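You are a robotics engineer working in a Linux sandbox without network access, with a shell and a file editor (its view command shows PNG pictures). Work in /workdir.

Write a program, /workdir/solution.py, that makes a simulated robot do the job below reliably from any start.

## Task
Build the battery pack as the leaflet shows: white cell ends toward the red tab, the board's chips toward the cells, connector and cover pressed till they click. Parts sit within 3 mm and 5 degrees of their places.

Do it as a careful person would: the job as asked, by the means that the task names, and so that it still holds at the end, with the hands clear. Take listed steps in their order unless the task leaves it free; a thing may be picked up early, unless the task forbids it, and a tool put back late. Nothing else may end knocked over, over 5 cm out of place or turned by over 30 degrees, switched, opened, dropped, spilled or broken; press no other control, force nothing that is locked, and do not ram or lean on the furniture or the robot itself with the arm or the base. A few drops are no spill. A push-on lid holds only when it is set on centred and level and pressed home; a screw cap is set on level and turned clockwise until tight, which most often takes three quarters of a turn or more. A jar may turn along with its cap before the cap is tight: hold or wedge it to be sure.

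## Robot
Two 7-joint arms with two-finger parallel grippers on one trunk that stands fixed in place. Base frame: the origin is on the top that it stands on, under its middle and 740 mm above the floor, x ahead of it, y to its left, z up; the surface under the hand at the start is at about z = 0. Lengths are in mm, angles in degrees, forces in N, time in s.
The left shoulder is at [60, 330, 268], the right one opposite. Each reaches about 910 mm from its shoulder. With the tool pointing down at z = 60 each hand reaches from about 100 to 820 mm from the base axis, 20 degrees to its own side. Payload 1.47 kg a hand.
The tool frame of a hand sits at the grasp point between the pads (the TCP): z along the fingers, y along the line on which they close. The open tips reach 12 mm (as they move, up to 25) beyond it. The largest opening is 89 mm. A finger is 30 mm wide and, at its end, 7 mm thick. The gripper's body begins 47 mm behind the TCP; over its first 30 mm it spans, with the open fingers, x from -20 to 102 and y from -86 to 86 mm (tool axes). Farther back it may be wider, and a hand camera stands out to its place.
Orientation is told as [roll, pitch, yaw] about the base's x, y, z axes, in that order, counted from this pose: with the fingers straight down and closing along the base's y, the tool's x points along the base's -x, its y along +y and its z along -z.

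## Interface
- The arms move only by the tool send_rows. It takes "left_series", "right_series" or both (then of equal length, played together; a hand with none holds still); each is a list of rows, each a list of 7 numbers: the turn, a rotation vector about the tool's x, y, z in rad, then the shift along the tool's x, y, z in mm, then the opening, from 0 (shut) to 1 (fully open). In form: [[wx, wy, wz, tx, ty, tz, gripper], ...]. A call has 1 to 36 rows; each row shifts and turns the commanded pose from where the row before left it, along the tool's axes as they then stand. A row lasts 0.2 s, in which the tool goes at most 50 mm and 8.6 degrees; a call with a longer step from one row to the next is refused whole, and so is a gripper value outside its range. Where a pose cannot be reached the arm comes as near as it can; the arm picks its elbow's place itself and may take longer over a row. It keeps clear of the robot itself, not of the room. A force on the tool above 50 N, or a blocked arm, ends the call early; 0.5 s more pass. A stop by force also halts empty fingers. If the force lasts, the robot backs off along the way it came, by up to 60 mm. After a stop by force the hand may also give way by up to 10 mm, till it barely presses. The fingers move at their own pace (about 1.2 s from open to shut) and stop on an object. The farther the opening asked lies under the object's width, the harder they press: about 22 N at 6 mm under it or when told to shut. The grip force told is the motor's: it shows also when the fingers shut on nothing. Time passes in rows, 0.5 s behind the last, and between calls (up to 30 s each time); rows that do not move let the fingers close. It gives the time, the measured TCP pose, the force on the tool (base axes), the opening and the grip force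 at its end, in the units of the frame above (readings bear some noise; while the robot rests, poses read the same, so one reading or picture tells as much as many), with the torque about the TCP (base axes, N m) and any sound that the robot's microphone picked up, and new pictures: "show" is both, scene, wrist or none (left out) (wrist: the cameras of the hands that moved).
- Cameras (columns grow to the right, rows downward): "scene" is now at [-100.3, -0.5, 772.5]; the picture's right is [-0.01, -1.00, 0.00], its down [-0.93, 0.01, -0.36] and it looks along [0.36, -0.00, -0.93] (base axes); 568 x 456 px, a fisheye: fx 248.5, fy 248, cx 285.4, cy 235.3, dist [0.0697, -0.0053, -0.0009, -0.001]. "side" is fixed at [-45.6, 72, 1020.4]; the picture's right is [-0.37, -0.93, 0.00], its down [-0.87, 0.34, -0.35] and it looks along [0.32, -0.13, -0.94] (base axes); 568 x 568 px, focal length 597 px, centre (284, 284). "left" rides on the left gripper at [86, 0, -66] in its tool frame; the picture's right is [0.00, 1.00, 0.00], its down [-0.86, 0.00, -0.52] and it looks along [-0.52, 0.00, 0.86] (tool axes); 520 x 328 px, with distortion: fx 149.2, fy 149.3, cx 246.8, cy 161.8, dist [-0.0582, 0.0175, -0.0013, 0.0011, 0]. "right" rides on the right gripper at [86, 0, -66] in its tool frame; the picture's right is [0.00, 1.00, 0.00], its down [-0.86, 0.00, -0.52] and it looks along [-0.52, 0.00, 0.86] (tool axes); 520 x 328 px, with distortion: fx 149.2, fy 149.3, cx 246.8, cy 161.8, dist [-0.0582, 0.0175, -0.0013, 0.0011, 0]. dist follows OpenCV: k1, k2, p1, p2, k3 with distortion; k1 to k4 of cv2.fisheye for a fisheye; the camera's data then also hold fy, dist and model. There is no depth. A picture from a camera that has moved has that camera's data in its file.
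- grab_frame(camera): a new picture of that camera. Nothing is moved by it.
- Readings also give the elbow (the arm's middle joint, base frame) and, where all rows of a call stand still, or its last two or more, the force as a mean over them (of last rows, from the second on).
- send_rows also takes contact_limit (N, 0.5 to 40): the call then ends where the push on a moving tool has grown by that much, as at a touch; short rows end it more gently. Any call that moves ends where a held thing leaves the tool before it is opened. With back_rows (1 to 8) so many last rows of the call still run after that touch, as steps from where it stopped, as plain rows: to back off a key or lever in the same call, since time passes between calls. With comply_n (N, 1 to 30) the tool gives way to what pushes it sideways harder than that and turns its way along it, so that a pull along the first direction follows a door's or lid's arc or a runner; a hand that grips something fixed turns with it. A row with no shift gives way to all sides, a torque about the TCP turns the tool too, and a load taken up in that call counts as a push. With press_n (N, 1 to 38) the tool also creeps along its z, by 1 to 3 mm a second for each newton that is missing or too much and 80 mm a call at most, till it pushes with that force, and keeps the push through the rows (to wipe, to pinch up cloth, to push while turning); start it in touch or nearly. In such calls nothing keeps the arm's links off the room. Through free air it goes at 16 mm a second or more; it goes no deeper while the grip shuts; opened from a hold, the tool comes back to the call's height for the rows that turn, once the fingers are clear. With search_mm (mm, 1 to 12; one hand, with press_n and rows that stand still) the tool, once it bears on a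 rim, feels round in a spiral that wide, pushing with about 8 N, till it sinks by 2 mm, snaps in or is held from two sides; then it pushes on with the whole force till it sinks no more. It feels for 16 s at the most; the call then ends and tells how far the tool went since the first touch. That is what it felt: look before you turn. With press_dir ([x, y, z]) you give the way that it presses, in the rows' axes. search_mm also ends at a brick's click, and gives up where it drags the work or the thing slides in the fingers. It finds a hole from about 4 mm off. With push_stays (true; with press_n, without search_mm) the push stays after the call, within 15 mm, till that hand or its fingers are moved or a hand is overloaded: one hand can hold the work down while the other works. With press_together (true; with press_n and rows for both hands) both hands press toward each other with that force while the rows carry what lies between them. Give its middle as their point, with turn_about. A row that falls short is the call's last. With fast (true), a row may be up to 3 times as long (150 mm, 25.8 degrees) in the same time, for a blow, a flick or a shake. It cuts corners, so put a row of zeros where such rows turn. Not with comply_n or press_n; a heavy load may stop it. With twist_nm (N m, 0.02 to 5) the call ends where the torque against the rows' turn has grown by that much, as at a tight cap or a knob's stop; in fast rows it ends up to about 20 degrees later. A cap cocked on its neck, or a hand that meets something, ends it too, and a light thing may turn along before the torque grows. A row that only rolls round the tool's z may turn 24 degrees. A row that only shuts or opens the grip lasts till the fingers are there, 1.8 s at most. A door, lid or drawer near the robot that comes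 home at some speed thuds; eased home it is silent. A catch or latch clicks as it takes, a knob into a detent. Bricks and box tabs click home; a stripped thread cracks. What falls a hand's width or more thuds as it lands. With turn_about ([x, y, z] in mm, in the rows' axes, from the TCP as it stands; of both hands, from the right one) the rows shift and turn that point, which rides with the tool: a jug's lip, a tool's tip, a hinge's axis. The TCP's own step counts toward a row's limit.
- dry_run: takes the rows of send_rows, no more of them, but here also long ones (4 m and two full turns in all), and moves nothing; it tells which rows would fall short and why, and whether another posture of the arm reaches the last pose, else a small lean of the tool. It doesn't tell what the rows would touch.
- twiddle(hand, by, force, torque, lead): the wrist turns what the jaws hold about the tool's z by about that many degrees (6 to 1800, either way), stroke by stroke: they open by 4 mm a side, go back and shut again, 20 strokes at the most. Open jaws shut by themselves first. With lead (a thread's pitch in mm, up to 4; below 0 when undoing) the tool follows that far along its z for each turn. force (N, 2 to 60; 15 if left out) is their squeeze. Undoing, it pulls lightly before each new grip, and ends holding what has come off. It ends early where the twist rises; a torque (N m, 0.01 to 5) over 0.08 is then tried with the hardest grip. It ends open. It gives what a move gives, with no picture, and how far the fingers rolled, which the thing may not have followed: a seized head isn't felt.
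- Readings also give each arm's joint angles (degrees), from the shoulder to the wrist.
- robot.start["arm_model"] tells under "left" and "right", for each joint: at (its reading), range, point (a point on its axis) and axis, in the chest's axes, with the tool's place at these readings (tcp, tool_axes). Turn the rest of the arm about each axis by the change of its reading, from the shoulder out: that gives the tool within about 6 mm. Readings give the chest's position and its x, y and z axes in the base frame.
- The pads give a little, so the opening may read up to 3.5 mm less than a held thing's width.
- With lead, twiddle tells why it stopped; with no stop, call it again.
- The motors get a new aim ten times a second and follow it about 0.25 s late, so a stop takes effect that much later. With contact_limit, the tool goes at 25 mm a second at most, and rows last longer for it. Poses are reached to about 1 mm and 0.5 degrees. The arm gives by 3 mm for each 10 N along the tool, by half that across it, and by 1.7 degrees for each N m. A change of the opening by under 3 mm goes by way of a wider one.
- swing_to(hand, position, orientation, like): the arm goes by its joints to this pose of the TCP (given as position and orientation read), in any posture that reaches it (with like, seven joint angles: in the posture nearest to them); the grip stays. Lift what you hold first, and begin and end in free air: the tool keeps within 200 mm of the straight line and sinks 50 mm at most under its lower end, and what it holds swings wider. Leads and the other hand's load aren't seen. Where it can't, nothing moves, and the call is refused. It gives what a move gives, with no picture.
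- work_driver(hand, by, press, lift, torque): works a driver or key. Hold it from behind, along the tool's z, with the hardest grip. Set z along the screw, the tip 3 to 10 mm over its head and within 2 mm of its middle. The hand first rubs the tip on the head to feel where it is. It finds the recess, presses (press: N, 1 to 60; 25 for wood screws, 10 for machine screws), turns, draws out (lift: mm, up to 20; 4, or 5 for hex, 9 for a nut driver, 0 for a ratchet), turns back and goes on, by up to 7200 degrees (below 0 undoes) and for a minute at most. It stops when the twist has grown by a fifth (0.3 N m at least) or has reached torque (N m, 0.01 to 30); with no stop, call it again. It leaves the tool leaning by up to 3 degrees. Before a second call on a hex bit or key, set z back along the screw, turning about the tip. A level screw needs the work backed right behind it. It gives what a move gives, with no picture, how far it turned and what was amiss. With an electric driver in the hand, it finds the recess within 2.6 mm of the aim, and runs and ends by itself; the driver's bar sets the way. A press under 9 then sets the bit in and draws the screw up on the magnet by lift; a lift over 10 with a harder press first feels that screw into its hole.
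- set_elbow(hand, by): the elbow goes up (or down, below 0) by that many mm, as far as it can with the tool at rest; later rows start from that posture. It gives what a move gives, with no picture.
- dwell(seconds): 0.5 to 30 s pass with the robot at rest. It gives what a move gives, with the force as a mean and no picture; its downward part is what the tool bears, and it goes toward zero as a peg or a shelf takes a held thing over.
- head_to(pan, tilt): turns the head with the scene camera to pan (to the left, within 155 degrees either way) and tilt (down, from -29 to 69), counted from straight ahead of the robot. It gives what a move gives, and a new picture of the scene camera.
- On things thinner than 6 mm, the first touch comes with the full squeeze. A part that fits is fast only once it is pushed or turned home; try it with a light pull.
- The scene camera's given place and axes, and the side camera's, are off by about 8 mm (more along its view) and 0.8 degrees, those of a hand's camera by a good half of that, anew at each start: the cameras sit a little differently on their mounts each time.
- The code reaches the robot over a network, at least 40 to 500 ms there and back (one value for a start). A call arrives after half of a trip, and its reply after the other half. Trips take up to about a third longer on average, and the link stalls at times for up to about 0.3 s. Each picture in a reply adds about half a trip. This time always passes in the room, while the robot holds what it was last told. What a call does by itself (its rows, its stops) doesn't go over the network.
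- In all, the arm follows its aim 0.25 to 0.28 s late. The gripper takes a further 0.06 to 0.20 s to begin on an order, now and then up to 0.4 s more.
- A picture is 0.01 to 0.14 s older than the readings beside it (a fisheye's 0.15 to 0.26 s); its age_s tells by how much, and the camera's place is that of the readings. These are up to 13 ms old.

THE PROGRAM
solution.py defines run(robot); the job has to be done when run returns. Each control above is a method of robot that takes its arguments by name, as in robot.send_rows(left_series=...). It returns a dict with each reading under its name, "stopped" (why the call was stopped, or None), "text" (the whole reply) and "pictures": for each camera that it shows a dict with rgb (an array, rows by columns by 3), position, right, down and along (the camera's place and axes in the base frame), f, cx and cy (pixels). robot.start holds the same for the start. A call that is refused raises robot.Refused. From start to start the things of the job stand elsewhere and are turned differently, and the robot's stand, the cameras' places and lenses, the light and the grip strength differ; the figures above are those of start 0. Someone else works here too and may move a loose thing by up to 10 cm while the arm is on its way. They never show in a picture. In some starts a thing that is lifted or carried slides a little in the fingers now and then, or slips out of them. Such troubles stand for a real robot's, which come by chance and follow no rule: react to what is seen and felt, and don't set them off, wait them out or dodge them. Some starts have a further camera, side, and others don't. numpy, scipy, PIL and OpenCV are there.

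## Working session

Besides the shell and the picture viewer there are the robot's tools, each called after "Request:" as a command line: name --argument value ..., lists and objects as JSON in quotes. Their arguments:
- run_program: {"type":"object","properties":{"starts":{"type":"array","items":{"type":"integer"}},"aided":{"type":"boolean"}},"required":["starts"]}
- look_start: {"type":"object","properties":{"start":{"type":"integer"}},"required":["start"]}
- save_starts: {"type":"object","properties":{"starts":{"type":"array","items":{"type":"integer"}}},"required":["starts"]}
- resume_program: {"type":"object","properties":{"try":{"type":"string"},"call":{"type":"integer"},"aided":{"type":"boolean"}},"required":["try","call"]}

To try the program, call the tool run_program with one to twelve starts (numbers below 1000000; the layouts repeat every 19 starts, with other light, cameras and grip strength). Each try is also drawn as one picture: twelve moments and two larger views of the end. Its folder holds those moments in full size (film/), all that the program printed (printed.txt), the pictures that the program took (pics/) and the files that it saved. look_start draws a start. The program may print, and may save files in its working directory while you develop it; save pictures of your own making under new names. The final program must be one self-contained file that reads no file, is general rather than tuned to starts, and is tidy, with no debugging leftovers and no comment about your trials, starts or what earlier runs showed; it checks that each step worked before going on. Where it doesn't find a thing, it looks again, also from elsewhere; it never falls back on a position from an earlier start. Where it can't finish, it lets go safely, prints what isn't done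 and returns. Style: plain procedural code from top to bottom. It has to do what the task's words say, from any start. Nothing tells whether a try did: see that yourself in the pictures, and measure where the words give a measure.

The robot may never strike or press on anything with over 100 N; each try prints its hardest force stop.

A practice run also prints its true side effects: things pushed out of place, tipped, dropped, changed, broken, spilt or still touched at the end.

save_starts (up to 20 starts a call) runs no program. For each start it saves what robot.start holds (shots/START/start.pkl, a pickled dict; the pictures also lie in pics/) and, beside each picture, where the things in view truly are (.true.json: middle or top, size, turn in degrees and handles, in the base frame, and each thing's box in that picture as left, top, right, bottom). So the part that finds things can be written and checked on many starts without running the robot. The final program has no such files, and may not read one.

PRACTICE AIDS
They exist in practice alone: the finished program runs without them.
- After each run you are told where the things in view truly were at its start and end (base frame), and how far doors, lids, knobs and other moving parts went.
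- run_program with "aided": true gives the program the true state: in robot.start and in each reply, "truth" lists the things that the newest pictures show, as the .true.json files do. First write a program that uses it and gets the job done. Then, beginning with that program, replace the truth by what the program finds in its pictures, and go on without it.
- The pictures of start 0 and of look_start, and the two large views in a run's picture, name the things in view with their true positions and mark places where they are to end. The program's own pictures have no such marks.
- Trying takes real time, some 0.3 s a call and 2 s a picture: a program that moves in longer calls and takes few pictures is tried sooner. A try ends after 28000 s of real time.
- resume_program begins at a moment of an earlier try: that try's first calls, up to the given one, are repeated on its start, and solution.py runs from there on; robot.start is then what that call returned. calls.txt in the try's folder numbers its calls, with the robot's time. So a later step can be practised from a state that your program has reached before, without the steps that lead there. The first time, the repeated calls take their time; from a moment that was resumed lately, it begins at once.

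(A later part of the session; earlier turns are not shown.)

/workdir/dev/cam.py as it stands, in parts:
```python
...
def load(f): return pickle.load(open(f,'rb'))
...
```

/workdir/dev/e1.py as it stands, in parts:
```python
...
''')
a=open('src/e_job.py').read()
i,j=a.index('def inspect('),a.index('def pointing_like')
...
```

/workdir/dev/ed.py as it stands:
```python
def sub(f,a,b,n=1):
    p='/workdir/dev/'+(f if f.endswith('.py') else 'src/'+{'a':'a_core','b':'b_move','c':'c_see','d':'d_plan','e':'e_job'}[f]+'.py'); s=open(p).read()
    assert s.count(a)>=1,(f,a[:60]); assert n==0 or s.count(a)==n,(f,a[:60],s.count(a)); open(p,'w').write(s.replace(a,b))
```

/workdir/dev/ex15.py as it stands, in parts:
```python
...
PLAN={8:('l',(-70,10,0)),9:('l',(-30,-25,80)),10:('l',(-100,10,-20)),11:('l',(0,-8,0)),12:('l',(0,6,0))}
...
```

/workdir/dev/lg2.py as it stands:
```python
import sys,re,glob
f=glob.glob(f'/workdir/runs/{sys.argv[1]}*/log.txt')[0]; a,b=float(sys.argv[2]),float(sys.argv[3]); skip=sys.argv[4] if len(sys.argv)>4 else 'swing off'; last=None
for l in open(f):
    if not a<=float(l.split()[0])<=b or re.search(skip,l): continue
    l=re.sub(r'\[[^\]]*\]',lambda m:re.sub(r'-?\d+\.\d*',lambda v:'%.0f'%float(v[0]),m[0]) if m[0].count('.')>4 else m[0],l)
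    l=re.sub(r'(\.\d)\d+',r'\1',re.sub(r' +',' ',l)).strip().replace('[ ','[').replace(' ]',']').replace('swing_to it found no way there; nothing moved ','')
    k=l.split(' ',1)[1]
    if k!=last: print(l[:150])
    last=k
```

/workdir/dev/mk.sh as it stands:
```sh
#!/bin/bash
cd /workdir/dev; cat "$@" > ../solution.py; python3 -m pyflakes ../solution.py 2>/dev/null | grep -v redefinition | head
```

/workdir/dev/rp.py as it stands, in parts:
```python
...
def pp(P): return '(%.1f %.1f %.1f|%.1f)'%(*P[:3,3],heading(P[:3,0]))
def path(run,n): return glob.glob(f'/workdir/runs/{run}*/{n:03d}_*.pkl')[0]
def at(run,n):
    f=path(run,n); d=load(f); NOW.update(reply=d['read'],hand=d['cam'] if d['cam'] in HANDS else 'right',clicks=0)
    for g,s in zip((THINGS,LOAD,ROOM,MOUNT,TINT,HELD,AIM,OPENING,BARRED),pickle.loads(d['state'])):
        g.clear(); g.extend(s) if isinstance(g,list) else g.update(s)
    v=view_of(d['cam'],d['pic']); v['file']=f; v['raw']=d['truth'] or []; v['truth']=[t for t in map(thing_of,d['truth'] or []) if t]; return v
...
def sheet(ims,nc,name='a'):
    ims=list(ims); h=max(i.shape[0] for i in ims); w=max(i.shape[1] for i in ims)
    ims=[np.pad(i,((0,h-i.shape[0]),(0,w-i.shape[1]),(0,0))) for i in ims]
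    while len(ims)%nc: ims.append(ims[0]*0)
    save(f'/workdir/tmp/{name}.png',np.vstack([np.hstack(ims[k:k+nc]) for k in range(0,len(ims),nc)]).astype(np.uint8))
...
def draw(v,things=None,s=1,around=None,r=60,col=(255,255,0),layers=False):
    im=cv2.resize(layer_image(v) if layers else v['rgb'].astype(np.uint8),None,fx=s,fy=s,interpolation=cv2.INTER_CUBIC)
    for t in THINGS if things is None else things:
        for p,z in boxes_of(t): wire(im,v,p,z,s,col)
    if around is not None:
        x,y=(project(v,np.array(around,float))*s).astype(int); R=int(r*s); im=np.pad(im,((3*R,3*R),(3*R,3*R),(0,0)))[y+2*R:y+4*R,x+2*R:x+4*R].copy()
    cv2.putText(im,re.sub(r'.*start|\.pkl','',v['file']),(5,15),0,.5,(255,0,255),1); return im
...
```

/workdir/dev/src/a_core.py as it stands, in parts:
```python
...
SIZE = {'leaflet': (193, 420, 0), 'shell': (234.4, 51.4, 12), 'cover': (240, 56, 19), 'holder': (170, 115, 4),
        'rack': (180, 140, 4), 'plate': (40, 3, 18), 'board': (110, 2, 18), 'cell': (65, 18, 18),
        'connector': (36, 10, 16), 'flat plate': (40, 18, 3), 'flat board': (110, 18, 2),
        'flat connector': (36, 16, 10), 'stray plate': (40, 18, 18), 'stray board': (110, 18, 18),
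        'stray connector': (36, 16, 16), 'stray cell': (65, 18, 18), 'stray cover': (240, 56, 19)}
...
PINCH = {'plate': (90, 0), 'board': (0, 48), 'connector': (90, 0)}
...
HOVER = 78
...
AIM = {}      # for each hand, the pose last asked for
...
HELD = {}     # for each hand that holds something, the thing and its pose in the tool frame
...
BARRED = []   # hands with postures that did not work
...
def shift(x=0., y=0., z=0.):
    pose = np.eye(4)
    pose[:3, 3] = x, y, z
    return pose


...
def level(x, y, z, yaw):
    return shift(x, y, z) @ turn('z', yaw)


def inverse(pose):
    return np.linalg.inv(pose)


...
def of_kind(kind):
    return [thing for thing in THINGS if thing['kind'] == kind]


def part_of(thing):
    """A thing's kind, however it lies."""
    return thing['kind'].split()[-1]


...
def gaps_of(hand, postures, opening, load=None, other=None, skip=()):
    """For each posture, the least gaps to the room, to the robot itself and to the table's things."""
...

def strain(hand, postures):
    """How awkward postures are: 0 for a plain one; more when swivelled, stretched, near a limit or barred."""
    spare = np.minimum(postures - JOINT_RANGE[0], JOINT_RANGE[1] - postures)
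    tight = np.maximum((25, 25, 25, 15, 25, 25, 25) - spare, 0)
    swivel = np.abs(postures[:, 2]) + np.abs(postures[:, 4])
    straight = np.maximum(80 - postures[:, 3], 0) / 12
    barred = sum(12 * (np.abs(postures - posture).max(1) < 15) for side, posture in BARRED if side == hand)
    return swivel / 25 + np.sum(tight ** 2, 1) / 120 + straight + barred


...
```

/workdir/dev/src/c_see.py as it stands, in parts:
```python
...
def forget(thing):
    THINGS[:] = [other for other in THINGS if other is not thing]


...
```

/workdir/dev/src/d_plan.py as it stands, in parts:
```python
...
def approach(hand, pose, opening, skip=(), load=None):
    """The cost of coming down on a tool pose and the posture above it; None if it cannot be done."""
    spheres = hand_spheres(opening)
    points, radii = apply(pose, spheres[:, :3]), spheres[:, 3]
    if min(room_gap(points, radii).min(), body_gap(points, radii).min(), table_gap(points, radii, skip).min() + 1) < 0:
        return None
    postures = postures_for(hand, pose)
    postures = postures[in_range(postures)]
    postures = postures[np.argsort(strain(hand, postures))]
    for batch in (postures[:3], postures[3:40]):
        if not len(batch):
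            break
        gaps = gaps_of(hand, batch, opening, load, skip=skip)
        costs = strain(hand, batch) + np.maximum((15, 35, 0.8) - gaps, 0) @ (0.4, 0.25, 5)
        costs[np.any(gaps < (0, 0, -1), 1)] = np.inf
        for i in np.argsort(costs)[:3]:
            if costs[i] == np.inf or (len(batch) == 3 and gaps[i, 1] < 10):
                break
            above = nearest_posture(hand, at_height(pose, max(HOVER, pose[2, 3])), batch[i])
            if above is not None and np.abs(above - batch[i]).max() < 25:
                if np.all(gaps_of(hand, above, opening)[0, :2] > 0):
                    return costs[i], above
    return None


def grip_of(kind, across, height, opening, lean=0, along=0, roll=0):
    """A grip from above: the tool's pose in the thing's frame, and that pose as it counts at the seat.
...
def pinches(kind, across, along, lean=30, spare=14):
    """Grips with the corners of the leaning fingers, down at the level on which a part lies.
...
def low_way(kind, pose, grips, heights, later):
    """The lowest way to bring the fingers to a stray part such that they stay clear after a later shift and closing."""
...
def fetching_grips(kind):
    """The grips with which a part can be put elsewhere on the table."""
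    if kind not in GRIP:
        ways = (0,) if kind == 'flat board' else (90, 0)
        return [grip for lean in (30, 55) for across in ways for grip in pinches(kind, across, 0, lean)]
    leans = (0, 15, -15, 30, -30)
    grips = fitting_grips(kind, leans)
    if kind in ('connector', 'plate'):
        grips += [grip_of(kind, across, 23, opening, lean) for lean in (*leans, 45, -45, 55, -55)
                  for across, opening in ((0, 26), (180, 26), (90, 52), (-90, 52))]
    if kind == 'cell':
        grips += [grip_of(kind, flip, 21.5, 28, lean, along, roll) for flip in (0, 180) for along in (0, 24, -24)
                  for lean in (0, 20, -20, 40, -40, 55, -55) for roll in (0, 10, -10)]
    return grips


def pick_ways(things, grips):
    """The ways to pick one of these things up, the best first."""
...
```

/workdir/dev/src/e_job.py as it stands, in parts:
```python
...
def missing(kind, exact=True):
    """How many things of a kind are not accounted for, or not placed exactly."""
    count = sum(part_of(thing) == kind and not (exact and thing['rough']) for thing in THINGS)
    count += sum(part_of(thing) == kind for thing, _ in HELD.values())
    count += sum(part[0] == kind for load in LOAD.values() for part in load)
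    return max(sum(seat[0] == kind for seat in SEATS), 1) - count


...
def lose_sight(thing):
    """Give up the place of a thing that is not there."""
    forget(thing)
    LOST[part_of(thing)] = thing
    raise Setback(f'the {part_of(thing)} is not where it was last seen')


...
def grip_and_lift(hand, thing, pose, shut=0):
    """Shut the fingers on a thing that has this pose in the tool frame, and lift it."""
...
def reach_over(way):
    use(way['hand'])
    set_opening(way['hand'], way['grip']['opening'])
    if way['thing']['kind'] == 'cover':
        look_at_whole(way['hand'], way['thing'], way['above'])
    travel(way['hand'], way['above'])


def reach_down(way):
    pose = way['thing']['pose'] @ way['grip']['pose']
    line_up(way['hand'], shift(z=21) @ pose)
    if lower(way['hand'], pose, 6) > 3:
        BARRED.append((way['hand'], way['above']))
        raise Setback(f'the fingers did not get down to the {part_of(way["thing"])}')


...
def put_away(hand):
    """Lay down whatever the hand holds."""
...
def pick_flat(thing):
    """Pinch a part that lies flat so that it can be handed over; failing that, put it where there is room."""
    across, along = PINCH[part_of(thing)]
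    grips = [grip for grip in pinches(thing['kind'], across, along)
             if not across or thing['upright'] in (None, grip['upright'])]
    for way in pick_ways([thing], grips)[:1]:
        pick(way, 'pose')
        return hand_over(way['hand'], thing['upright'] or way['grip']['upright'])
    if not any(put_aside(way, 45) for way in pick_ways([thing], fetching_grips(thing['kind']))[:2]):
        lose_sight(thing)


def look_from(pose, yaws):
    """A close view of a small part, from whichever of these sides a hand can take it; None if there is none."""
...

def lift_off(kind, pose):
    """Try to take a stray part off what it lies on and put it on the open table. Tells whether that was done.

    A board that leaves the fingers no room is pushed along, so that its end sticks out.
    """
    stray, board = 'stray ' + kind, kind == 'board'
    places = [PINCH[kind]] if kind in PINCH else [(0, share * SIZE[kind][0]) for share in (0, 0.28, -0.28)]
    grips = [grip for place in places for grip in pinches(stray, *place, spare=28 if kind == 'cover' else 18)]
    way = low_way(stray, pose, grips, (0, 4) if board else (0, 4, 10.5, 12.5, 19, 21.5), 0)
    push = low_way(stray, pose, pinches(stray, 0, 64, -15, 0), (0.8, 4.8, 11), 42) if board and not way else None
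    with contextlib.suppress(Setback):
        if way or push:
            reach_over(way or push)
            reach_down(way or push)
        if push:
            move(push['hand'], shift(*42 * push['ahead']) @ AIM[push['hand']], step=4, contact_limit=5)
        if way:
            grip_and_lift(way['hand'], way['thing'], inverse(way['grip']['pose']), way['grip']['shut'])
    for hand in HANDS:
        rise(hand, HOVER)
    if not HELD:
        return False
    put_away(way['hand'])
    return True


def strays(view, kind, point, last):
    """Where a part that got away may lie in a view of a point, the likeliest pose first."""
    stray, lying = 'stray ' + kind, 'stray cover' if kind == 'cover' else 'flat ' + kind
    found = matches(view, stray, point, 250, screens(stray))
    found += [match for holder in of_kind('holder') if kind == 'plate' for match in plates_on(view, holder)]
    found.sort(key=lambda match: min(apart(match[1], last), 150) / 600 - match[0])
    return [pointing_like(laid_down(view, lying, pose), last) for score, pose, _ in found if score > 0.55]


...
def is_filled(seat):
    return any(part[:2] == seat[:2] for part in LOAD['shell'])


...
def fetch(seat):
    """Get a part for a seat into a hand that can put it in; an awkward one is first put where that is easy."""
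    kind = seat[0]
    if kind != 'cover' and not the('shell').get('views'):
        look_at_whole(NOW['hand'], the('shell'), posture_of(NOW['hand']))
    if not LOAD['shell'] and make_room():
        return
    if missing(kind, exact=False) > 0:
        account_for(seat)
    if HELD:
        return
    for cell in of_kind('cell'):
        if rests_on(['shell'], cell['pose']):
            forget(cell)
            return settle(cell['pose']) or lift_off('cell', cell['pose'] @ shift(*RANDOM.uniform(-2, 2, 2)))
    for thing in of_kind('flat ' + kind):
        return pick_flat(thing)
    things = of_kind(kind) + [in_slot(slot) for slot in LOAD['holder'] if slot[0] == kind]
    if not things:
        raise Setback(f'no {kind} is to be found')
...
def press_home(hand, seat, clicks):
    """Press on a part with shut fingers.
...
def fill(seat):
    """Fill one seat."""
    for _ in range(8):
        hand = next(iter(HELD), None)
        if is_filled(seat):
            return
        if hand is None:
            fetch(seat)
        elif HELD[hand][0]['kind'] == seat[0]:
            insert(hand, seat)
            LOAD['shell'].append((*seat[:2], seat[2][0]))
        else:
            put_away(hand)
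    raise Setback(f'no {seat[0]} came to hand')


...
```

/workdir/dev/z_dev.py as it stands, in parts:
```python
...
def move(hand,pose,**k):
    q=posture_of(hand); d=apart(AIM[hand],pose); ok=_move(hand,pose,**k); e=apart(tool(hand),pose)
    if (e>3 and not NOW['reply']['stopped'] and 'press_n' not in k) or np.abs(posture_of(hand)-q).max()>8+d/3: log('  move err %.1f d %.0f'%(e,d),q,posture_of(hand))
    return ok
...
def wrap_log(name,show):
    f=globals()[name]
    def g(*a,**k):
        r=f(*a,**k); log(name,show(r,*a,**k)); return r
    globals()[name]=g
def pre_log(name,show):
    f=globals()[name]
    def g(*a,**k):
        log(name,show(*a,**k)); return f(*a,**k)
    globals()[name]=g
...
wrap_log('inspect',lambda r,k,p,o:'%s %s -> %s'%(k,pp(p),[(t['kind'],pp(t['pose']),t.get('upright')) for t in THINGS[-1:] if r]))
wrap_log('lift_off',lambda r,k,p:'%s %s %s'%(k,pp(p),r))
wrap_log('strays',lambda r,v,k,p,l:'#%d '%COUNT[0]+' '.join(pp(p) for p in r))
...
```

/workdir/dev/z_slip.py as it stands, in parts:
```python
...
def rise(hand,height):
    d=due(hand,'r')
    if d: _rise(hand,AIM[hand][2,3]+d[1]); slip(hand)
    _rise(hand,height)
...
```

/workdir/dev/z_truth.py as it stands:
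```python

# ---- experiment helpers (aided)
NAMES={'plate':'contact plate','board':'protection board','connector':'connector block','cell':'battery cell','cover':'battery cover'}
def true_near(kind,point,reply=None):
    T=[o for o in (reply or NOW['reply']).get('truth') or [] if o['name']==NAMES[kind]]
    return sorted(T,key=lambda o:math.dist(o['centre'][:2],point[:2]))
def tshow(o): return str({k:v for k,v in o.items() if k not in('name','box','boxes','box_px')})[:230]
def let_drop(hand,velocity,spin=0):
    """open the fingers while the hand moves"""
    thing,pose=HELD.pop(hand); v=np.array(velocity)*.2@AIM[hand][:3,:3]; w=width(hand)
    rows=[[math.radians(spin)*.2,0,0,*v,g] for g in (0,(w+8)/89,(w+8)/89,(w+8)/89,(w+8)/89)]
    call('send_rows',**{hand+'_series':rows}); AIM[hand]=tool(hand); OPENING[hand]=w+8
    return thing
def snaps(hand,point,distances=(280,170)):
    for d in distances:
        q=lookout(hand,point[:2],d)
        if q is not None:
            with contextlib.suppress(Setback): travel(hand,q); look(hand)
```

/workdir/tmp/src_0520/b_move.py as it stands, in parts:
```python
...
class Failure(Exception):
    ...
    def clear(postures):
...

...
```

```bash
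cd /workdir/dev; python3 lg2.py 031_start112 0 9999 "fit #|lower|heard|swing off|reach_down|press \d|move err" | cut -c1-170 | head -80; cat /workdir/runs/031_start112/printed.txt | tail -5
```

```text
561.4 fill DONE 7 plate
561.4 fill DONE 7 board
561.4 fill DONE 7 cell
565.8 search {} ce(72,131) ce(111,419) ce(248,169) ce(310,64)
565.8 settle (309.9 63.8 16.0|-122.7) False
583.1 set_down (210.4 45.0 28.8|57.4)
591.5 lift_off cell (309.5 66.1 16.0|-122.7) True
594.6 search {} ce(72,130) ce(111,419) ce(249,168) ce(221,60)
594.6 pick cell left cost 0.1 grip 0.0 (220.9 60.2 9.0|-123.4) [59 -14 -0 160 -0 34 26]
616.5 SETBACK something is in the way of the cell #6
626.6 SETBACK something is in the way of the cell #8
636.7 SETBACK something is in the way of the cell #10
638.7 set_down (241.3 60.0 27.4|-1.6)
648.1 pick cell left cost 0.1 grip 0.0 (239.5 60.4 9.0|-91.8) [56 -12 -0 158 -0 34 -125]
669.9 SETBACK something is in the way of the cell #14
679.9 SETBACK something is in the way of the cell #16
689.7 SETBACK something is in the way of the cell #18
699.7 SETBACK something is in the way of the cell #20
701.6 set_down (240.1 60.0 27.0|178.4)
711.4 pick cell left cost 0.1 grip 0.0 (240.8 59.2 9.0|-91.7) [56 -11 0 157 0 34 -126]
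731.1 SETBACK something is in the way of the cell #24
741.0 SETBACK something is in the way of the cell #26
750.9 SETBACK something is in the way of the cell #28
760.8 SETBACK something is in the way of the cell #30
762.7 set_down (241.3 60.0 27.4|178.1)
772.6 pick cell left cost 0.1 grip 0.0 (239.9 60.1 9.0|-91.8) [56 -12 0 158 0 34 -126]
791.7 SETBACK something is in the way of the cell #34
801.7 SETBACK something is in the way of the cell #36
811.5 SETBACK something is in the way of the cell #38
821.7 SETBACK something is in the way of the cell #40
823.6 set_down (239.8 60.0 27.4|178.3)
833.6 pick cell left cost 0.1 grip 0.0 (239.8 59.9 9.0|-91.5) [56 -12 -0 158 -0 34 -125]
853.1 SETBACK something is in the way of the cell #44
863.2 SETBACK something is in the way of the cell #46
873.1 SETBACK something is in the way of the cell #48
883.0 SETBACK something is in the way of the cell #50
884.9 set_down (239.4 60.0 26.6|177.9)
896.3 pick cell left cost 0.1 grip 0.0 (239.0 59.3 9.0|-92.3) [56 -12 -0 158 -0 34 -126]
904.0 SETBACK the fingers did not get down to the cell #52
904.0 FAILURE the fingers did not get down to the cell
```

```bash
cd /workdir/dev; cat > ex16.py <<'E'

SEED=2; JOLT=1; SPIN=2; PLAN={}
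_run=run
def run(robot):
    R=np.random.default_rng(int(abs(np.sum(robot.start['pictures']['scene']['position']))*1000))
    for n in CHOICE(R):
        s=R.random()>.3; PLAN[n]=('l',(s*R.uniform(-30,30),s*R.uniform(-22,22),s*float(np.clip(R.normal(0,25),-45,45))))
    print({k:np.round(v[1]).tolist() for k,v in PLAN.items()})
    _run(robot)
CHOICE=lambda R:[int(R.integers(7,10)),10,11,12]
E
./mk.sh src/*.py z_dev.py z_truth.py ex16.py z_slip.py
```

```text
(no output)
```

Request:
run_program --starts '[110,111,131]' --aided true

```text
start 110: the program ran to its end; ended at 953 s after 563 calls; force stops 0; side effects: none; picture: runs/032_start110/film.png
truly, at the start (base frame, mm): battery shell middle [302.0, -42.0, 6.0], turned -84.0 degrees; battery cell middle [179.0, 148.0, 9.0], turned 79.0 degrees; battery cell middle [481.0, -18.0, 9.0], turned 61.0 degrees; battery cell middle [398.0, 4.0, 9.0], turned -125.0 degrees; battery cell middle [158.0, 373.0, 9.0], turned 50.0 degrees; battery cell middle [470.0, 274.0, 9.0], turned 111.0 degrees; battery cell middle [94.0, 222.0, 9.0], turned -127.0 degrees; contact plate middle [335.0, -241.0, 13.0], turned -111.0 degrees; contact plate middle [320.0, -279.0, 13.0], turned -111.0 degrees; contact plate middle [306.0, -316.0, 13.0], turned -111.0 degrees; contact plate middle [291.0, -353.0, 13.0], turned -111.0 degrees; protection board middle [374.0, -321.0, 13.0], turned -111.0 degrees; connector block middle [166.0, -205.0, 8.0], turned 73.0 degrees; battery cover middle [201.0, -23.0, 10.0], turned 93.0 degrees; slotted plate holder middle [336.0, -306.0, 5.0], turned -111.0 degrees; leaflet middle [629.0, -8.0, 133.0], turned -90.0 degrees
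truly, at the end (base frame, mm): battery shell middle [305.0, -46.0, 6.0], turned -84.0 degrees; battery cell middle [280.0, -40.0, 12.0], turned -84.0 degrees; battery cell middle [273.0, 34.0, 12.0], turned -84.0 degrees; battery cell middle [294.0, 35.0, 12.0], turned -84.0 degrees; battery cell middle [289.0, -113.0, 12.0], turned -84.0 degrees; battery cell middle [302.0, -37.0, 12.0], turned -84.0 degrees; battery cell middle [310.0, -111.0, 12.0], turned -84.0 degrees; contact plate middle [280.0, 71.0, 12.0], turned 96.0 degrees; contact plate middle [288.0, -2.0, 12.0], turned 96.0 degrees; contact plate middle [296.0, -75.0, 12.0], turned 96.0 degrees; contact plate middle [302.0, -149.0, 12.0], turned -84.0 degrees; protection board middle [315.0, -36.0, 12.0], turned -84.0 degrees; connector block middle [339.0, -94.0, 11.0], turned 97.0 degrees; battery cover middle [294.0, -38.0, 16.0], turned -84.0 degrees
{7: [-3.0, 21.0, 6.0], 10: [0.0, -0.0, -0.0], 11: [-0.0, -0.0, 0.0], 12: [-11.0, 4.0, 10.0]}

start 111: the program ran to its end; ended at 1029 s after 560 calls; force stops 0; side effects: none; picture: runs/032_start111/film.png
truly, at the start (base frame, mm): battery shell middle [364.0, 10.0, 6.0], turned -96.0 degrees; battery cell middle [205.0, 106.0, 9.0], turned -11.0 degrees; battery cell middle [289.0, 436.0, 9.0], turned 116.0 degrees; battery cell middle [212.0, 231.0, 9.0], turned -94.0 degrees; battery cell middle [169.0, -16.0, 9.0], turned 76.0 degrees; battery cell middle [485.0, 235.0, 9.0], turned -92.0 degrees; battery cell middle [440.0, 382.0, 9.0], turned 46.0 degrees; contact plate middle [366.0, -185.0, 13.0], turned -94.0 degrees; contact plate middle [363.0, -225.0, 13.0], turned -94.0 degrees; contact plate middle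 [361.0, -265.0, 13.0], turned -94.0 degrees; contact plate middle [358.0, -305.0, 13.0], turned -94.0 degrees; protection board middle [427.0, -250.0, 13.0], turned -94.0 degrees; connector block middle [236.0, -347.0, 8.0], turned -117.0 degrees; battery cover middle [472.0, -3.0, 10.0], turned -91.0 degrees; ribbed cell holder middle [370.0, 252.0, 4.0], turned -90.0 degrees; leaflet middle [629.0, -8.0, 133.0], turned -90.0 degrees
truly, at the end (base frame, mm): battery shell middle [365.0, 10.0, 6.0], turned -95.0 degrees; battery cell middle [371.0, 92.0, 12.0], turned -95.0 degrees; battery cell middle [357.0, -55.0, 12.0], turned -95.0 degrees; battery cell middle [349.0, 94.0, 12.0], turned -95.0 degrees; battery cell middle [364.0, 19.0, 12.0], turned -96.0 degrees; battery cell middle [336.0, -52.0, 12.0], turned -95.0 degrees; battery cell middle [342.0, 21.0, 12.0], turned -95.0 degrees; contact plate middle [364.0, 130.0, 12.0], turned 85.0 degrees; contact plate middle [357.0, 56.0, 12.0], turned 85.0 degrees; contact plate middle [350.0, -17.0, 12.0], turned 85.0 degrees; contact plate middle [343.0, -90.0, 12.0], turned 84.0 degrees; protection board middle [377.0, 18.0, 12.0], turned -95.0 degrees; connector block middle [410.0, -18.0, 5.0], turned -57.0 degrees; battery cover middle [472.0, -3.0, 10.0], turned -91.0 degrees
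{8: [-0.0, -0.0, 0.0], 10: [-8.0, 1.0, -45.0], 11: [-22.0, 9.0, -38.0], 12: [-11.0, -14.0, -35.0]}
Stopped: the connector is not where it was last seen. Not built in: connector, cover

start 131: the program ran to its end; ended at 575 s after 371 calls; force stops 0; side effects: none; picture: runs/032_start131/film.png
truly, at the start (base frame, mm): battery shell middle [323.0, 15.0, 6.0], turned -91.0 degrees; battery cell middle [72.0, 131.0, 9.0], turned -35.0 degrees; battery cell middle [110.0, 419.0, 9.0], turned 177.0 degrees; battery cell middle [537.0, 372.0, 9.0], turned -1.0 degrees; battery cell middle [116.0, 68.0, 9.0], turned 11.0 degrees; battery cell middle [222.0, 74.0, 9.0], turned -86.0 degrees; battery cell middle [455.0, 349.0, 9.0], turned 58.0 degrees; contact plate middle [235.0, -164.0, 13.0], turned -119.0 degrees; contact plate middle [215.0, -199.0, 13.0], turned -119.0 degrees; contact plate middle [196.0, -234.0, 13.0], turned -119.0 degrees; contact plate middle [177.0, -269.0, 13.0], turned -119.0 degrees; protection board middle [263.0, -248.0, 13.0], turned -119.0 degrees; connector block middle [149.0, -50.0, 8.0], turned -156.0 degrees; battery cover middle [410.0, 36.0, 10.0], turned -89.0 degrees; leaflet middle [565.0, 51.0, 133.0], turned -90.0 degrees; ribbed cell holder middle [320.0, 302.0, 4.0], turned -90.0 degrees
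truly, at the end (base frame, mm): battery shell middle [325.0, 15.0, 6.0], turned -91.0 degrees; battery cell middle [355.0, -70.0, 15.0], turned -74.0 degrees; battery cell middle [109.0, 418.0, 9.0], turned 177.0 degrees; battery cell middle [325.0, 98.0, 12.0], turned -91.0 degrees; battery cell middle [300.0, 24.0, 12.0], turned -91.0 degrees; battery cell middle [303.0, 98.0, 12.0], turned -91.0 degrees; battery cell middle [323.0, 24.0, 12.0], turned -91.0 degrees; contact plate middle [312.0, 61.0, 12.0], turned 89.0 degrees; contact plate middle [311.0, -13.0, 12.0], turned -91.0 degrees; contact plate middle [314.0, 135.0, 12.0], turned -91.0 degrees; contact plate middle [310.0, -87.0, 12.0], turned -91.0 degrees; protection board middle [335.0, 23.0, 12.0], turned -91.0 degrees; connector block middle [149.0, -50.0, 8.0], turned -156.0 degrees; battery cover middle [401.0, -51.0, 10.0], turned -89.0 degrees
{9: [28.0, 17.0, -45.0], 10: [17.0, -6.0, 18.0], 11: [-0.0, 0.0, -0.0], 12: [-25.0, 2.0, -2.0]}
Stopped: the left arm finds no way. Not built in: cell, cell, connector, cover
```

```bash
cd /workdir/dev; cat > lg4.py <<'E'
import sys,subprocess
o=subprocess.run(['python3','/workdir/dev/lg2.py',sys.argv[1],sys.argv[2],sys.argv[3],r'fit #|press \d|lower|heard|swing off|reach_down|strays #\d+ *$|press_home.*True|move err|set_down|marks_on'],capture_output=True,text=True).stdout.split('\n')
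print('\n'.join(l[:int(sys.argv[5]) if len(sys.argv)>5 else 110] for l in o[:int(sys.argv[4]) if len(sys.argv)>4 else 40]))
E
grep -n "SLIP" /workdir/runs/032_start110/log.txt | head -1; python3 lg2.py 032_start110 400 9999 "fit #|press \d|lower|heard|swing off|reach_down|strays #\d+ *$|press_home.*True|move err|set_down|marks_on|DONE|search" | cut -c1-100 | head -50; echo; python3 lg4.py 032_start111 640 9999 45; echo; python3 lg4.py 032_start131 470 9999 24 150
```

```text
158: 429.3 SLIP cell (322.0 -29.6 77.9|-178.2)
400.9 pick cell right cost 0.0 grip 0.0 (179.0 146.4 9.0|79.8) [76 16 0 123 -0 41 86]
429.3 SLIP cell (322.0 -29.6 77.9|-178.2)
429.3 SETBACK the cell slipped from the hand #57
431.4 TRUE #58 cell [521.0, -47.0, 9.0] yaw -92.0 tilt 143 [-3.0, 22.0]
450.5 pick cell left cost 1.0 grip 0.0 (471.5 275.8 9.0|112.9) [8 4 -0 140 0 36 30]
486.4 TRUE #66 cell [301.0, -34.0, 12.0] yaw -83.0 tilt 0 [3.0, 21.0]
488.6 pick cell left cost 5.9 grip 0.0 (523.9 -45.9 9.0|-91.4) [39 34 0 95 -0 51 -142]
497.8 SETBACK the fingers did not get down to the cell #68
500.2 pick cell left cost 6.5 grip 1.9 (521.4 -47.4 9.0|-92.2) [60 29 -19 110 -1 31 -138]
528.2 pick cell right cost 10.8 grip 1.9 (91.9 221.4 9.0|-126.1) [73 23 10 116 16 35 106]
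538.9 REFUSED [73 23 10 116 16 35 106] [31 -1 11 106 8 72 5]
541.0 REFUSED [73 23 10 116 16 35 106] [54 11 9 111 12 54 56]
542.6 REFUSED [73 23 10 116 16 35 106] [62 17 11 114 13 44 81]
544.0 REFUSED [73 23 10 116 16 35 106] [66 20 12 115 14 40 94]
544.0 SETBACK the right arm finds no way #73
544.0 no travel right [66 20 12 115 14 40 94] [73 23 10 116 16 35 106] [222 40 84 226 8 42]
544.0 pick cell right cost 10.9 grip 1.9 (91.9 221.4 9.0|-126.1) [41 30 44 116 -13 34 126]
544.0 REFUSED [41 30 44 116 -13 34 126] [66 20 12 115 14 40 94]
549.0 REFUSED [41 30 44 116 -13 34 126] [55 25 27 116 1 37 109]
550.2 REFUSED [41 30 44 116 -13 34 126] [47 28 36 116 -6 36 118]
578.4 pick cell left cost 10.9 grip 7.0 (156.9 373.9 9.0|49.4) [14 -20 -58 159 -8 72 19]
600.4 REFUSED [-119 35 106 162 -5 58 53] [-19 -0 -16 111 11 83 27]
612.0 pick cell right cost 1.4 grip 0.0 (219.5 219.5 9.0|49.2) [74 30 -0 103 0 48 115]
647.7 SLIP cell (290.1 -110.9 77.9|-172.8)
647.7 SETBACK the cell slipped from the hand #82
650.0 TRUE #83 cell [289.0, -111.0, 12.0] yaw -83.0 tilt 0 [3.0, 21.0]
665.7 settle (288.2 -110.5 16.0|-81.9) True
668.2 pick connector left cost 2.9 grip 0.0 (164.8 -206.0 8.0|73.1) [79 25 -0 110 0 45 152]
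698.7 SLIP connector (339.0 -91.1 77.8|-82.7)
698.7 SETBACK the connector slipped from the hand #88
702.6 TRUE #89 connector [338.0, -90.0, 12.0] yaw -83.0 tilt 0 [4.0, 20.0]
702.6 retrieve connector (339.0 -91.4 52.8|-82.7)
708.8 strays #90 (341.9 -94.2 5.0|-84.0) (292.3 -64.0 17.0|-168.0) (282.6 9.3 17.0|0.0)
713.9 inspect connector (341.9 -94.2 5.0|-84.0) -> []
739.4 lift_off connector (341.9 -94.2 5.0|-84.0) True
739.4 SETBACK no connector is to be found #91
739.4 retrieve connector (399.8 -99.8 14.4|-83.9)
744.8 TRUE #92 connector [396.0, -100.0, 8.0] yaw -84.0 tilt 0 [0.0, 16.0]
744.8 strays #92 (393.0 -102.6 5.0|-84.0) (292.2 -66.5 17.0|-168.0) (284.5 4.9 17.0|0.0)
748.7 TRUE #93 connector [364.0, -161.0, 8.0] yaw -88.0 tilt 0 [0.0, 16.0]
748.7 inspect connector (393.0 -102.6 5.0|-84.0) -> []
764.2 SETBACK the connector is not where it was last seen #93
766.7 lift_off connector (393.0 -102.6 5.0|-84.0) False
777.9 SETBACK the connector is not where it was last seen #93
780.2 lift_off connector (292.2 -66.5 17.0|-168.0) False
785.7 strays #94 (365.1 -163.3 5.0|-84.0) (292.4 -66.5 17.0|-168.0) (282.7 6.8 17.0|0.0)
789.1 inspect connector (365.1 -163.3 5.0|-84.0) -> [('connector', '(363.3 -160.7 8.0|-87.5)', None)
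789.1 pick connector right cost 0.0 grip 0.0 (363.3 -160.7 8.0|-87.5) [29 -7 -0 153 -0 34 -63]
835.7 pick cover right cost 0.0 grip 0.0 (199.4 -23.0 9.5|92.7) [66 -9 -0 155 -0 34 -27]
872.3 SLIP cover (296.2 -26.7 78.0|-93.1)

650.4 SLIP connector (400.2 -22.4 78.3|-56.9)
650.4 SETBACK the connector slipped from the hand #83
653.7 TRUE #84 connector [410.0, -18.0, 5.0] yaw -57.0 tilt 90 [0.0, 10.0]
653.7 retrieve connector (400.2 -22.5 53.5|123.1)
660.4 strays #85 (409.2 -18.4 5.0|120.0) (349.5 -7.1 17.0|180.0) (355.3 62.4 17.0|180.0)
679.8 inspect connector (409.2 -18.4 5.0|120.0) -> [('flat connector', '(410.4 -17.3 5.0|123.3)', -90)]
679.8 SETBACK the connector is not where it was last seen #88
679.8 retrieve connector (410.4 -17.3 5.0|123.3)
682.7 strays #89 (407.6 -18.1 5.0|120.0) (349.1 -9.2 17.0|180.0) (356.8 66.1 17.0|180.0)
699.7 inspect connector (407.6 -18.1 5.0|120.0) -> [('flat connector', '(410.3 -18.0 5.0|123.4)', -90)]
699.7 SETBACK the connector is not where it was last seen #92
699.7 retrieve connector (410.3 -18.0 5.0|123.4)
702.6 strays #93 (409.5 -18.9 5.0|120.0) (349.0 -7.9 17.0|180.0) (356.7 65.4 17.0|180.0)
718.5 inspect connector (409.5 -18.9 5.0|120.0) -> [('flat connector', '(410.1 -18.1 5.0|123.2)', -90)]
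718.5 SETBACK the connector is not where it was last seen #96
718.5 retrieve connector (410.1 -18.1 5.0|123.2)
721.5 strays #97 (409.3 -18.9 5.0|120.0) (348.8 -8.0 17.0|180.0) (356.5 65.3 17.0|180.0)
737.5 inspect connector (409.3 -18.9 5.0|120.0) -> [('flat connector', '(410.3 -18.3 5.0|123.2)', -90)]
737.5 SETBACK the connector is not where it was last seen #100
737.5 retrieve connector (410.3 -18.3 5.0|123.2)
740.6 strays #101 (407.5 -19.1 5.0|120.0) (349.0 -8.2 17.0|180.0) (356.7 65.2 17.0|180.0)
756.9 inspect connector (407.5 -19.1 5.0|120.0) -> [('flat connector', '(410.2 -18.0 5.0|123.5)', -90)]
756.9 SETBACK the connector is not where it was last seen #104
756.9 retrieve connector (410.2 -18.0 5.0|123.5)
759.9 strays #105 (409.4 -18.8 5.0|120.0) (348.9 -7.9 17.0|180.0) (356.6 61.6 17.0|180.0)
776.2 inspect connector (409.4 -18.8 5.0|120.0) -> [('flat connector', '(410.0 -18.1 5.0|123.1)', -90)]
776.2 SETBACK the connector is not where it was last seen #108
776.2 retrieve connector (410.0 -18.1 5.0|123.1)
779.2 strays #109 (409.2 -18.9 5.0|120.0) (348.8 -8.0 17.0|180.0) (356.5 65.4 17.0|180.0)
795.1 inspect connector (409.2 -18.9 5.0|120.0) -> [('flat connector', '(409.8 -18.2 5.0|123.3)', -90)]
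795.1 SETBACK the connector is not where it was last seen #112
795.1 retrieve connector (409.8 -18.2 5.0|123.3)
798.1 strays #113 (409.0 -19.0 5.0|120.0) (348.5 -8.1 17.0|180.0) (356.2 65.2 17.0|180.0)
814.1 inspect connector (409.0 -19.0 5.0|120.0) -> [('flat connector', '(410.2 -18.2 5.0|123.1)', -90)]
814.1 SETBACK the connector is not where it was last seen #116
814.1 retrieve connector (410.2 -18.2 5.0|123.1)
817.2 strays #117 (409.4 -19.0 5.0|120.0) (348.9 -8.0 17.0|180.0) (356.7 65.3 17.0|168.0)
833.1 inspect connector (409.4 -19.0 5.0|120.0) -> [('flat connector', '(410.2 -18.2 5.0|123.4)', -90)]
833.1 SETBACK the connector is not where it was last seen #120
833.1 retrieve connector (410.2 -18.2 5.0|123.4)
836.1 strays #121 (407.4 -19.0 5.0|120.0) (348.9 -8.1 17.0|180.0) (356.7 61.4 17.0|180.0)
852.7 inspect connector (407.4 -19.0 5.0|120.0) -> [('flat connector', '(410.4 -18.2 5.0|123.4)', -90)]
852.7 SETBACK the connector is not where it was last seen #124
852.7 retrieve connector (410.4 -18.2 5.0|123.4)
855.7 strays #125 (407.5 -19.0 5.0|120.0) (349.1 -8.1 17.0|180.0) (356.8 65.2 17.0|168.0)

491.4 SLIP cell (337.5 -78.4 78.1|43.8)
491.4 SETBACK the cell slipped from the hand #70
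494.3 TRUE #71 cell [355.0, -70.0, 15.0] yaw -74.0 tilt 43 [-4.0, 33.0]
496.9 search {} ce(110,419) ce(353,-72)
496.9 pick cell left cost 13.1 grip 7.0 (110.4 418.8 9.0|176.7) [-11 -19 -8 166 -17 72 -10]
515.3 SETBACK the cell is not where it was last seen #73
522.9 TRUE #74 cell [109.0, 418.0, 9.0] yaw 177.0 tilt 16 [-2.0, 20.0]
522.9 search {} ce(353,-72) ce(108,418)
522.9 pick cell left cost 16.6 grip 3.8 (108.3 417.9 9.0|177.2) [-124 -52 58 170 39 85 -23]
529.9 REFUSED [-124 -52 58 170 39 85 -23] [-57 -15 -1 125 -0 70 59]
531.6 REFUSED [-124 -52 58 170 39 85 -23] [-88 -33 26 148 18 77 19]
533.0 REFUSED [-124 -52 58 170 39 85 -23] [-104 -41 40 159 27 80 -0]
534.0 REFUSED [-124 -52 58 170 39 85 -23] [-112 -45 47 165 32 81 -10]
534.0 SETBACK the left arm finds no way #74
534.0 no travel left [-112 -45 47 165 32 81 -10] [-124 -52 58 170 39 85 -23] [335 44 83 295 8 40]
534.0 pick cell left cost 16.6 grip 3.8 (108.3 417.9 9.0|177.2) [-124 -52 58 170 39 85 -23]
534.0 REFUSED [-124 -52 58 170 39 85 -23] [-112 -45 47 165 32 81 -10]
534.0 SETBACK the left arm finds no way #74
534.0 no travel left [-112 -45 47 165 32 81 -10] [-124 -52 58 170 39 85 -23] [335 44 83 295 8 40]
534.0 pick cell left cost 16.6 grip 3.8 (108.3 417.9 9.0|177.2) [-124 -52 58 170 39 85 -23]
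534.0 REFUSED [-124 -52 58 170 39 85 -23] [-112 -45 47 165 32 81 -10]
534.0 SETBACK the left arm finds no way #74
534.0 no travel left [-112 -45 47 165 32 81 -10] [-124 -52 58 170 39 85 -23] [335 44 83 295 8 40]
534.0 pick cell left cost 16.6 grip 3.8 (108.3 417.9 9.0|177.2) [-124 -52 58 170 39 85 -23]
```

```bash
cd /workdir/dev; export OMP_NUM_THREADS=1; python3 lg2.py 032_start131 496 523 "xxx" | cut -c1-150 | grep -v "fit #72" | head; python3 lg2.py 032_start110 872 999 "fit #|press \d|lower|heard|swing off|move err" | cut -c1-120; cat > ex20.py <<'E'
from rp import *
v=at('032_start131',73); c=min(of_kind('cell'),key=lambda t:t['pose'][0,3]); print(pp(c['pose']),[pp(t['pose']) for t in v['truth'] if t['kind']=='cell' and t['pose'][0,3]<200])
ims=[draw(v,s=2)[100:500,250:750]]
for w in pick_ways([c],fetching_grips('cell'))[:8]:
    G=w['grip']['pose']; print(w['hand'],'%.1f %.1f'%(w['cost'],w['grip']['cost']),G[:3,3],G[:3,2].round(2).tolist(),w['above'])
v=at('032_start110',[int(os.path.basename(f)[:3]) for f in sorted(glob.glob('/workdir/runs/032_start110/[01]*.pkl')) if load(f)['read']['t']>873][0]); ims.append(draw(v,things=[],s=3,around=(296,-30,10),r=80))
sheet(ims,2)
E
python3 ex20.py
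```

```text
496.9 search {} ce(110,419) ce(353,-72)
496.9 pick cell left cost 13.1 grip 7.0 (110.4 418.8 9.0|176.7) [-11 -19 -8 166 -17 72 -10]
507.8 fit #73 cell (113.4 418.9 9.0|177.1) d (-27.0 1.9 0.0|-2.9) [93] 8
507.8 fit #73 cell (125.4 418.3 9.0|-3.0) d (0.9 -0.5 0.0|-3.0) [93] 8
507.8 reach_down cell (113.4 418.9 9.0|177.1)
512.5 lower z 31.1 of 30.1 False
515.3 SETBACK the cell is not where it was last seen #73
522.9 TRUE #74 cell [109.0, 418.0, 9.0] yaw 177.0 tilt 16 [-2.0, 20.0]
522.9 fit #74 cell (108.3 417.9 9.0|177.2) d (-0.3 1.0 0.0|-2.8) [100] 24
522.9 search {} ce(353,-72) ce(108,418)
872.3 SLIP cover (296.2 -26.7 78.0|-93.1)
872.3 SETBACK the cover slipped from the hand #101
874.9 TRUE #102 cover [303.0, -27.0, 28.0] yaw -90.0 tilt 21 [0.0, 57.0]
874.9 strays #102 (305.6 -26.3 21.5|-88.0)
882.7 reach_down stray cover (305.6 -26.3 31.0|-88.0)
890.4 set_down (200.1 -42.2 25.7|-88.2)
899.0 lift_off cover (305.6 -26.3 21.5|-88.0) True
902.3 TRUE #103 cover [195.0, -41.0, 10.0] yaw -89.0 tilt 0 [0.0, 19.0]
902.3 search {} co(195,-41)
902.3 pick cover right cost 0.1 grip 0.0 (195.4 -41.4 9.5|91.0) [65 -13 0 159 0 34 -26]
915.6 reach_down cover (195.3 -41.7 9.5|91.0)
949.8 press_home cover -0.2 True -1
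950.7 fill DONE 13 cover
(110.4 418.8 9.0|176.7) ['(110.0 419.0 9.0|177.0)']
left 12.1 7.0 [-41.7   0.   21.1] [0.64, 0.0, -0.77] [-10.7 -19.2  -8.5 166.4 -17.   71.7  -9.9]
left 14.5 8.9 [-52.    0.   19.6] [0.82, -0.0, -0.57] [ 78.6  41.3 -85.2 154.5  17.1  79.6 138. ]
left 15.5 5.0 [-17.7   0.   21.1] [0.64, 0.0, -0.77] [-59.  -32.7  45.4 171.2   4.5  69.9 -32.3]
left 16.2 3.8 [ -0.  -10.4  18.1] [0.0, 0.5, -0.87] [-124.1  -51.9   58.1  170.1   39.    84.9  -22.9]
left 16.4 6.9 [-28.    0.   19.6] [0.82, -0.0, -0.57] [ 83.1  42.8 -88.6 159.   18.1  78.5 135.9]
left 19.9 7.0 [-41.7   0.   21.1] [0.64, -0.0, -0.77] [-74.4 -37.2  64.4 166.5  15.   71.1 140.1]
left 23.1 10.9 [-52.   -3.4  19.3] [0.82, 0.1, -0.56] [ 47.7   6.1 -65.8 152.9  -8.7  78.6 156.8]
left 24.9 8.9 [-28.   -3.4  19.3] [0.82, 0.1, -0.56] [ 74.3  29.1 -88.7 157.4   8.4  77.  136.2]
```

View /workdir/tmp/a.png

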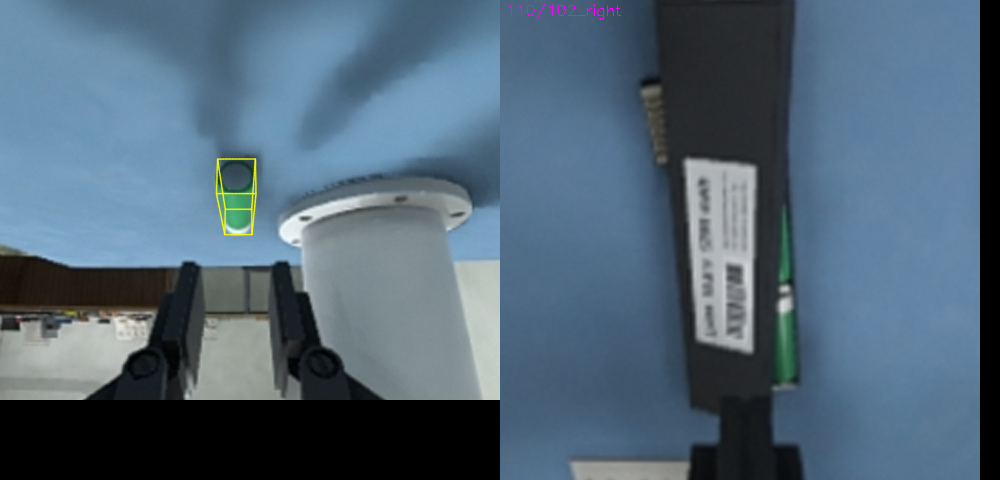

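```bash
cd /workdir/dev; export OMP_NUM_THREADS=1; python3 - <<'E'
from ed import sub
sub('d',"""        grips += [grip_of(kind, flip, 21.5, 28, lean, along, roll) for flip in (0, 180) for along in (0, 24, -24)
                  for lean in (0, 20, -20, 40, -40, 55, -55) for roll in (0, 10, -10)]
""","""        grips += [grip_of(kind, flip, 21.5, 28, lean, end * (26 - abs(lean) / 3), roll) for flip in (0, 180)
                  for end in (0, 1, -1) for lean in (0, 20, -20, 40, -40, 55, -55) for roll in (0, 10, -10)]
""")
sub('d',"""        ways = (0,) if kind == 'flat board' else (90, 0)
        return [grip for lean in (30, 55) for across in ways for grip in pinches(kind, across, 0, lean)]
""","""        places = [(0, share * SIZE[kind][0]) for share in (0, 0.35, -0.35)] + [(90, 0)] * (kind != 'flat board')
        return [grip for lean in (30, 55) for place in places for grip in pinches(kind, *place, lean)]
""")
sub('a',"""    barred = sum(12 * (np.abs(postures - posture).max(1) < 15) for side, posture in BARRED if side == hand)
    return swivel / 25 + np.sum(tight ** 2, 1) / 120 + straight + barred
""","""    return swivel / 25 + np.sum(tight ** 2, 1) / 120 + straight + 12 * barred(hand, postures)
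""")
sub('a','''def strain(hand''','''def barred(hand, postures):
    """How often postures like these did not work."""
    return sum(np.abs(postures - posture).max(-1) < 15 for side, posture in BARRED if side == hand)


def strain(hand''')
sub('d',"""            if above is not None and np.abs(above - batch[i]).max() < 25:
""","""            if above is not None and np.abs(above - batch[i]).max() < 25 and barred(hand, above) < 2:
""")
sub('d',"return costs[i], above","return costs[i] + 4 * barred(hand, above), above")
a=open('src/e_job.py').read()
i,j=a.index('def lift_off('),a.index('def strays')
a=a[:i]+'''def shove(kind, pose):
    """Push a stray part along its length with shut fingers, out of a place that leaves no room for a grip."""
    stray = 'stray ' + kind
    way = low_way(stray, pose, pinches(stray, 0, SIZE[kind][0] / 2 + 9, -15, 0), (0.8, 4.8, 8, 11), 42)
    if way:
        with contextlib.suppress(Setback):
            reach_over(way)
            reach_down(way)
            move(way['hand'], shift(*42 * way['ahead']) @ AIM[way['hand']], step=4, contact_limit=5)
        rise(way['hand'], HOVER)


def lift_off(kind, pose):
    """Try to take a stray part off what it lies on and put it on the open table. Tells whether that was done."""
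    stray = 'stray ' + kind
    places = [PINCH[kind]] if kind in PINCH else [(0, share * SIZE[kind][0]) for share in (0, 0.28, -0.28)]
    grips = [grip for place in places for grip in pinches(stray, *place, spare=28 if kind == 'cover' else 18)]
    way = low_way(stray, pose, grips, (0, 4) if kind == 'board' else (0, 4, 10.5, 12.5, 19, 21.5), 0)
    if way is None and kind == 'board':
        shove(kind, pose)
    if way is None:
        return False
    try:
        reach_over(way)
        reach_down(way)
        grip_and_lift(way['hand'], way['thing'], inverse(way['grip']['pose']), way['grip']['shut'])
    except Setback:
        rise(way['hand'], HOVER)
        return False
    put_away(way['hand'])
    return True


'''+a[j:]
open('src/e_job.py','w').write(a)
sub('e',"""fetching_grips(thing['kind']))[:2]):
        lose_sight(thing)
""","""fetching_grips(thing['kind']))[:2]):
        forget(thing)
        shove(part_of(thing), thing['pose'])
        lose_sight(thing)
""")
sub('e',"""        if is_filled(seat):
            return
""","""        if is_filled(seat):
            return BARRED.clear()
""")
sub('e',"""    if HELD:
        return
    for cell in of_kind('cell'):""","""    if HELD or kind in PINCH and missing(kind, exact=False) > 0:
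        return
    for cell in of_kind('cell'):""")
sub('z_dev.py',"wrap_log('lift_off'","pre_log('shove',lambda k,p:k+pp(p))\nwrap_log('lift_off'")
E
cat > ex20.py <<'E'
from rp import *
v=at('032_start131',73); c=min(of_kind('cell'),key=lambda t:t['pose'][0,3]); BARRED.clear()
for P in (c['pose'],level(158,373,9,50),level(92,221,9,-126),level(72,131,9,-35)):
  c['pose']=P; print(pp(P))
  for w in pick_ways([c],fetching_grips('cell'))[:3]:
    G=w['grip']['pose']; print('  ',w['hand'],'%.1f %.1f'%(w['cost'],w['grip']['cost']),G[:3,3],G[:3,2].round(2).tolist(),w['above'],gaps_of(w['hand'],w['above'],28)[0])
v=at('032_start111',88); t={'kind':'flat connector','pose':level(410.4,-17.3,5,123.3)}
for w in pick_ways([t],fetching_grips('flat connector'))[:3]:
    G=w['grip']['pose']; print('  ',w['hand'],'%.1f %.1f'%(w['cost'],w['grip']['cost']),G[:3,3],G[:3,2].round(2).tolist())
w=low_way('stray connector',t['pose'],pinches('stray connector',0,27,-15,0),(0.8,4.8,8,11),42); print(w and (w['ahead'],pp(w['thing']['pose'])))
E
python3 ex20.py
```

```text
(110.4 418.8 9.0|176.7)
   left 12.9 6.1 [-30.4   0.   21.1] [0.64, 0.0, -0.77] [-19.9 -21.6   0.5 168.6 -15.1  71.3 -13. ] [243.   14.2  32.4]
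   left 15.5 5.0 [-17.7   0.   21.1] [0.64, 0.0, -0.77] [-59.  -32.7  45.4 171.2   4.5  69.9 -32.3] [253.4   7.7  32.4]
   left 15.9 7.5 [-35.7   0.   19.6] [0.82, -0.0, -0.57] [ 81.7  42.3 -87.5 157.6  17.7  78.8 136.6] [196.   16.4  34.5]
(158.0 373.0 9.0|50.0)
   left 9.0 6.1 [30.4 -0.  21.1] [-0.64, 0.0, -0.77] [ -4.  -16.7 -38.  161.4  -2.1  71.3  14.3] [275.1  31.1  32.4]
   left 10.7 5.0 [17.7 -0.  21.1] [-0.64, 0.0, -0.77] [-13.6 -17.9 -27.7 163.8  -0.   71.4  12.8] [274.3  19.   32.4]
   left 11.6 7.5 [35.7  0.  19.6] [-0.82, 0.0, -0.57] [-128.4   42.4   81.6  148.7  -22.4   86.3 -142.1] [268.9  34.7  34.5]
(92.0 221.0 9.0|-126.0)
   right 10.7 4.2 [26.   3.7 21.2] [-0.0, -0.17, -0.98] [  56.2   22.7   30.2  119.8   -4.4   35.4 -146.6] [175.2  20.6  33.1]
   right 10.7 1.9 [ 0.   4.7 17.4] [-0.0, -0.26, -0.97] [ 73.1  22.8  10.3 116.4  16.2  35.  105.5] [173.8  17.   32.3]
   right 12.3 2.5 [ 7.4 -0.  20.3] [-0.34, 0.0, -0.94] [  57.2   22.8   32.3  122.6  -50.2   29.5 -105.6] [177.3   4.   32.3]
(72.0 131.0 9.0|-35.0)
   left 4.3 2.5 [ 7.4 -0.  20.3] [-0.34, 0.0, -0.94] [ 77.4 -25.3  -4.5 167.3  12.8  54.4  29.6] [296.2  52.   32.3]
   left 5.4 2.5 [ 7.4  0.  20.3] [-0.34, 0.0, -0.94] [ 107.2  -31.1  -38.8  167.5   -7.6   53.7 -134.4] [353.7  52.   32.3]
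   left 5.4 4.1 [26.7 -0.  20.3] [-0.34, 0.0, -0.94] [ 74.9 -21.4  -4.5 164.3  12.3  54.   27.2] [282.   56.1  32.3]
None
```

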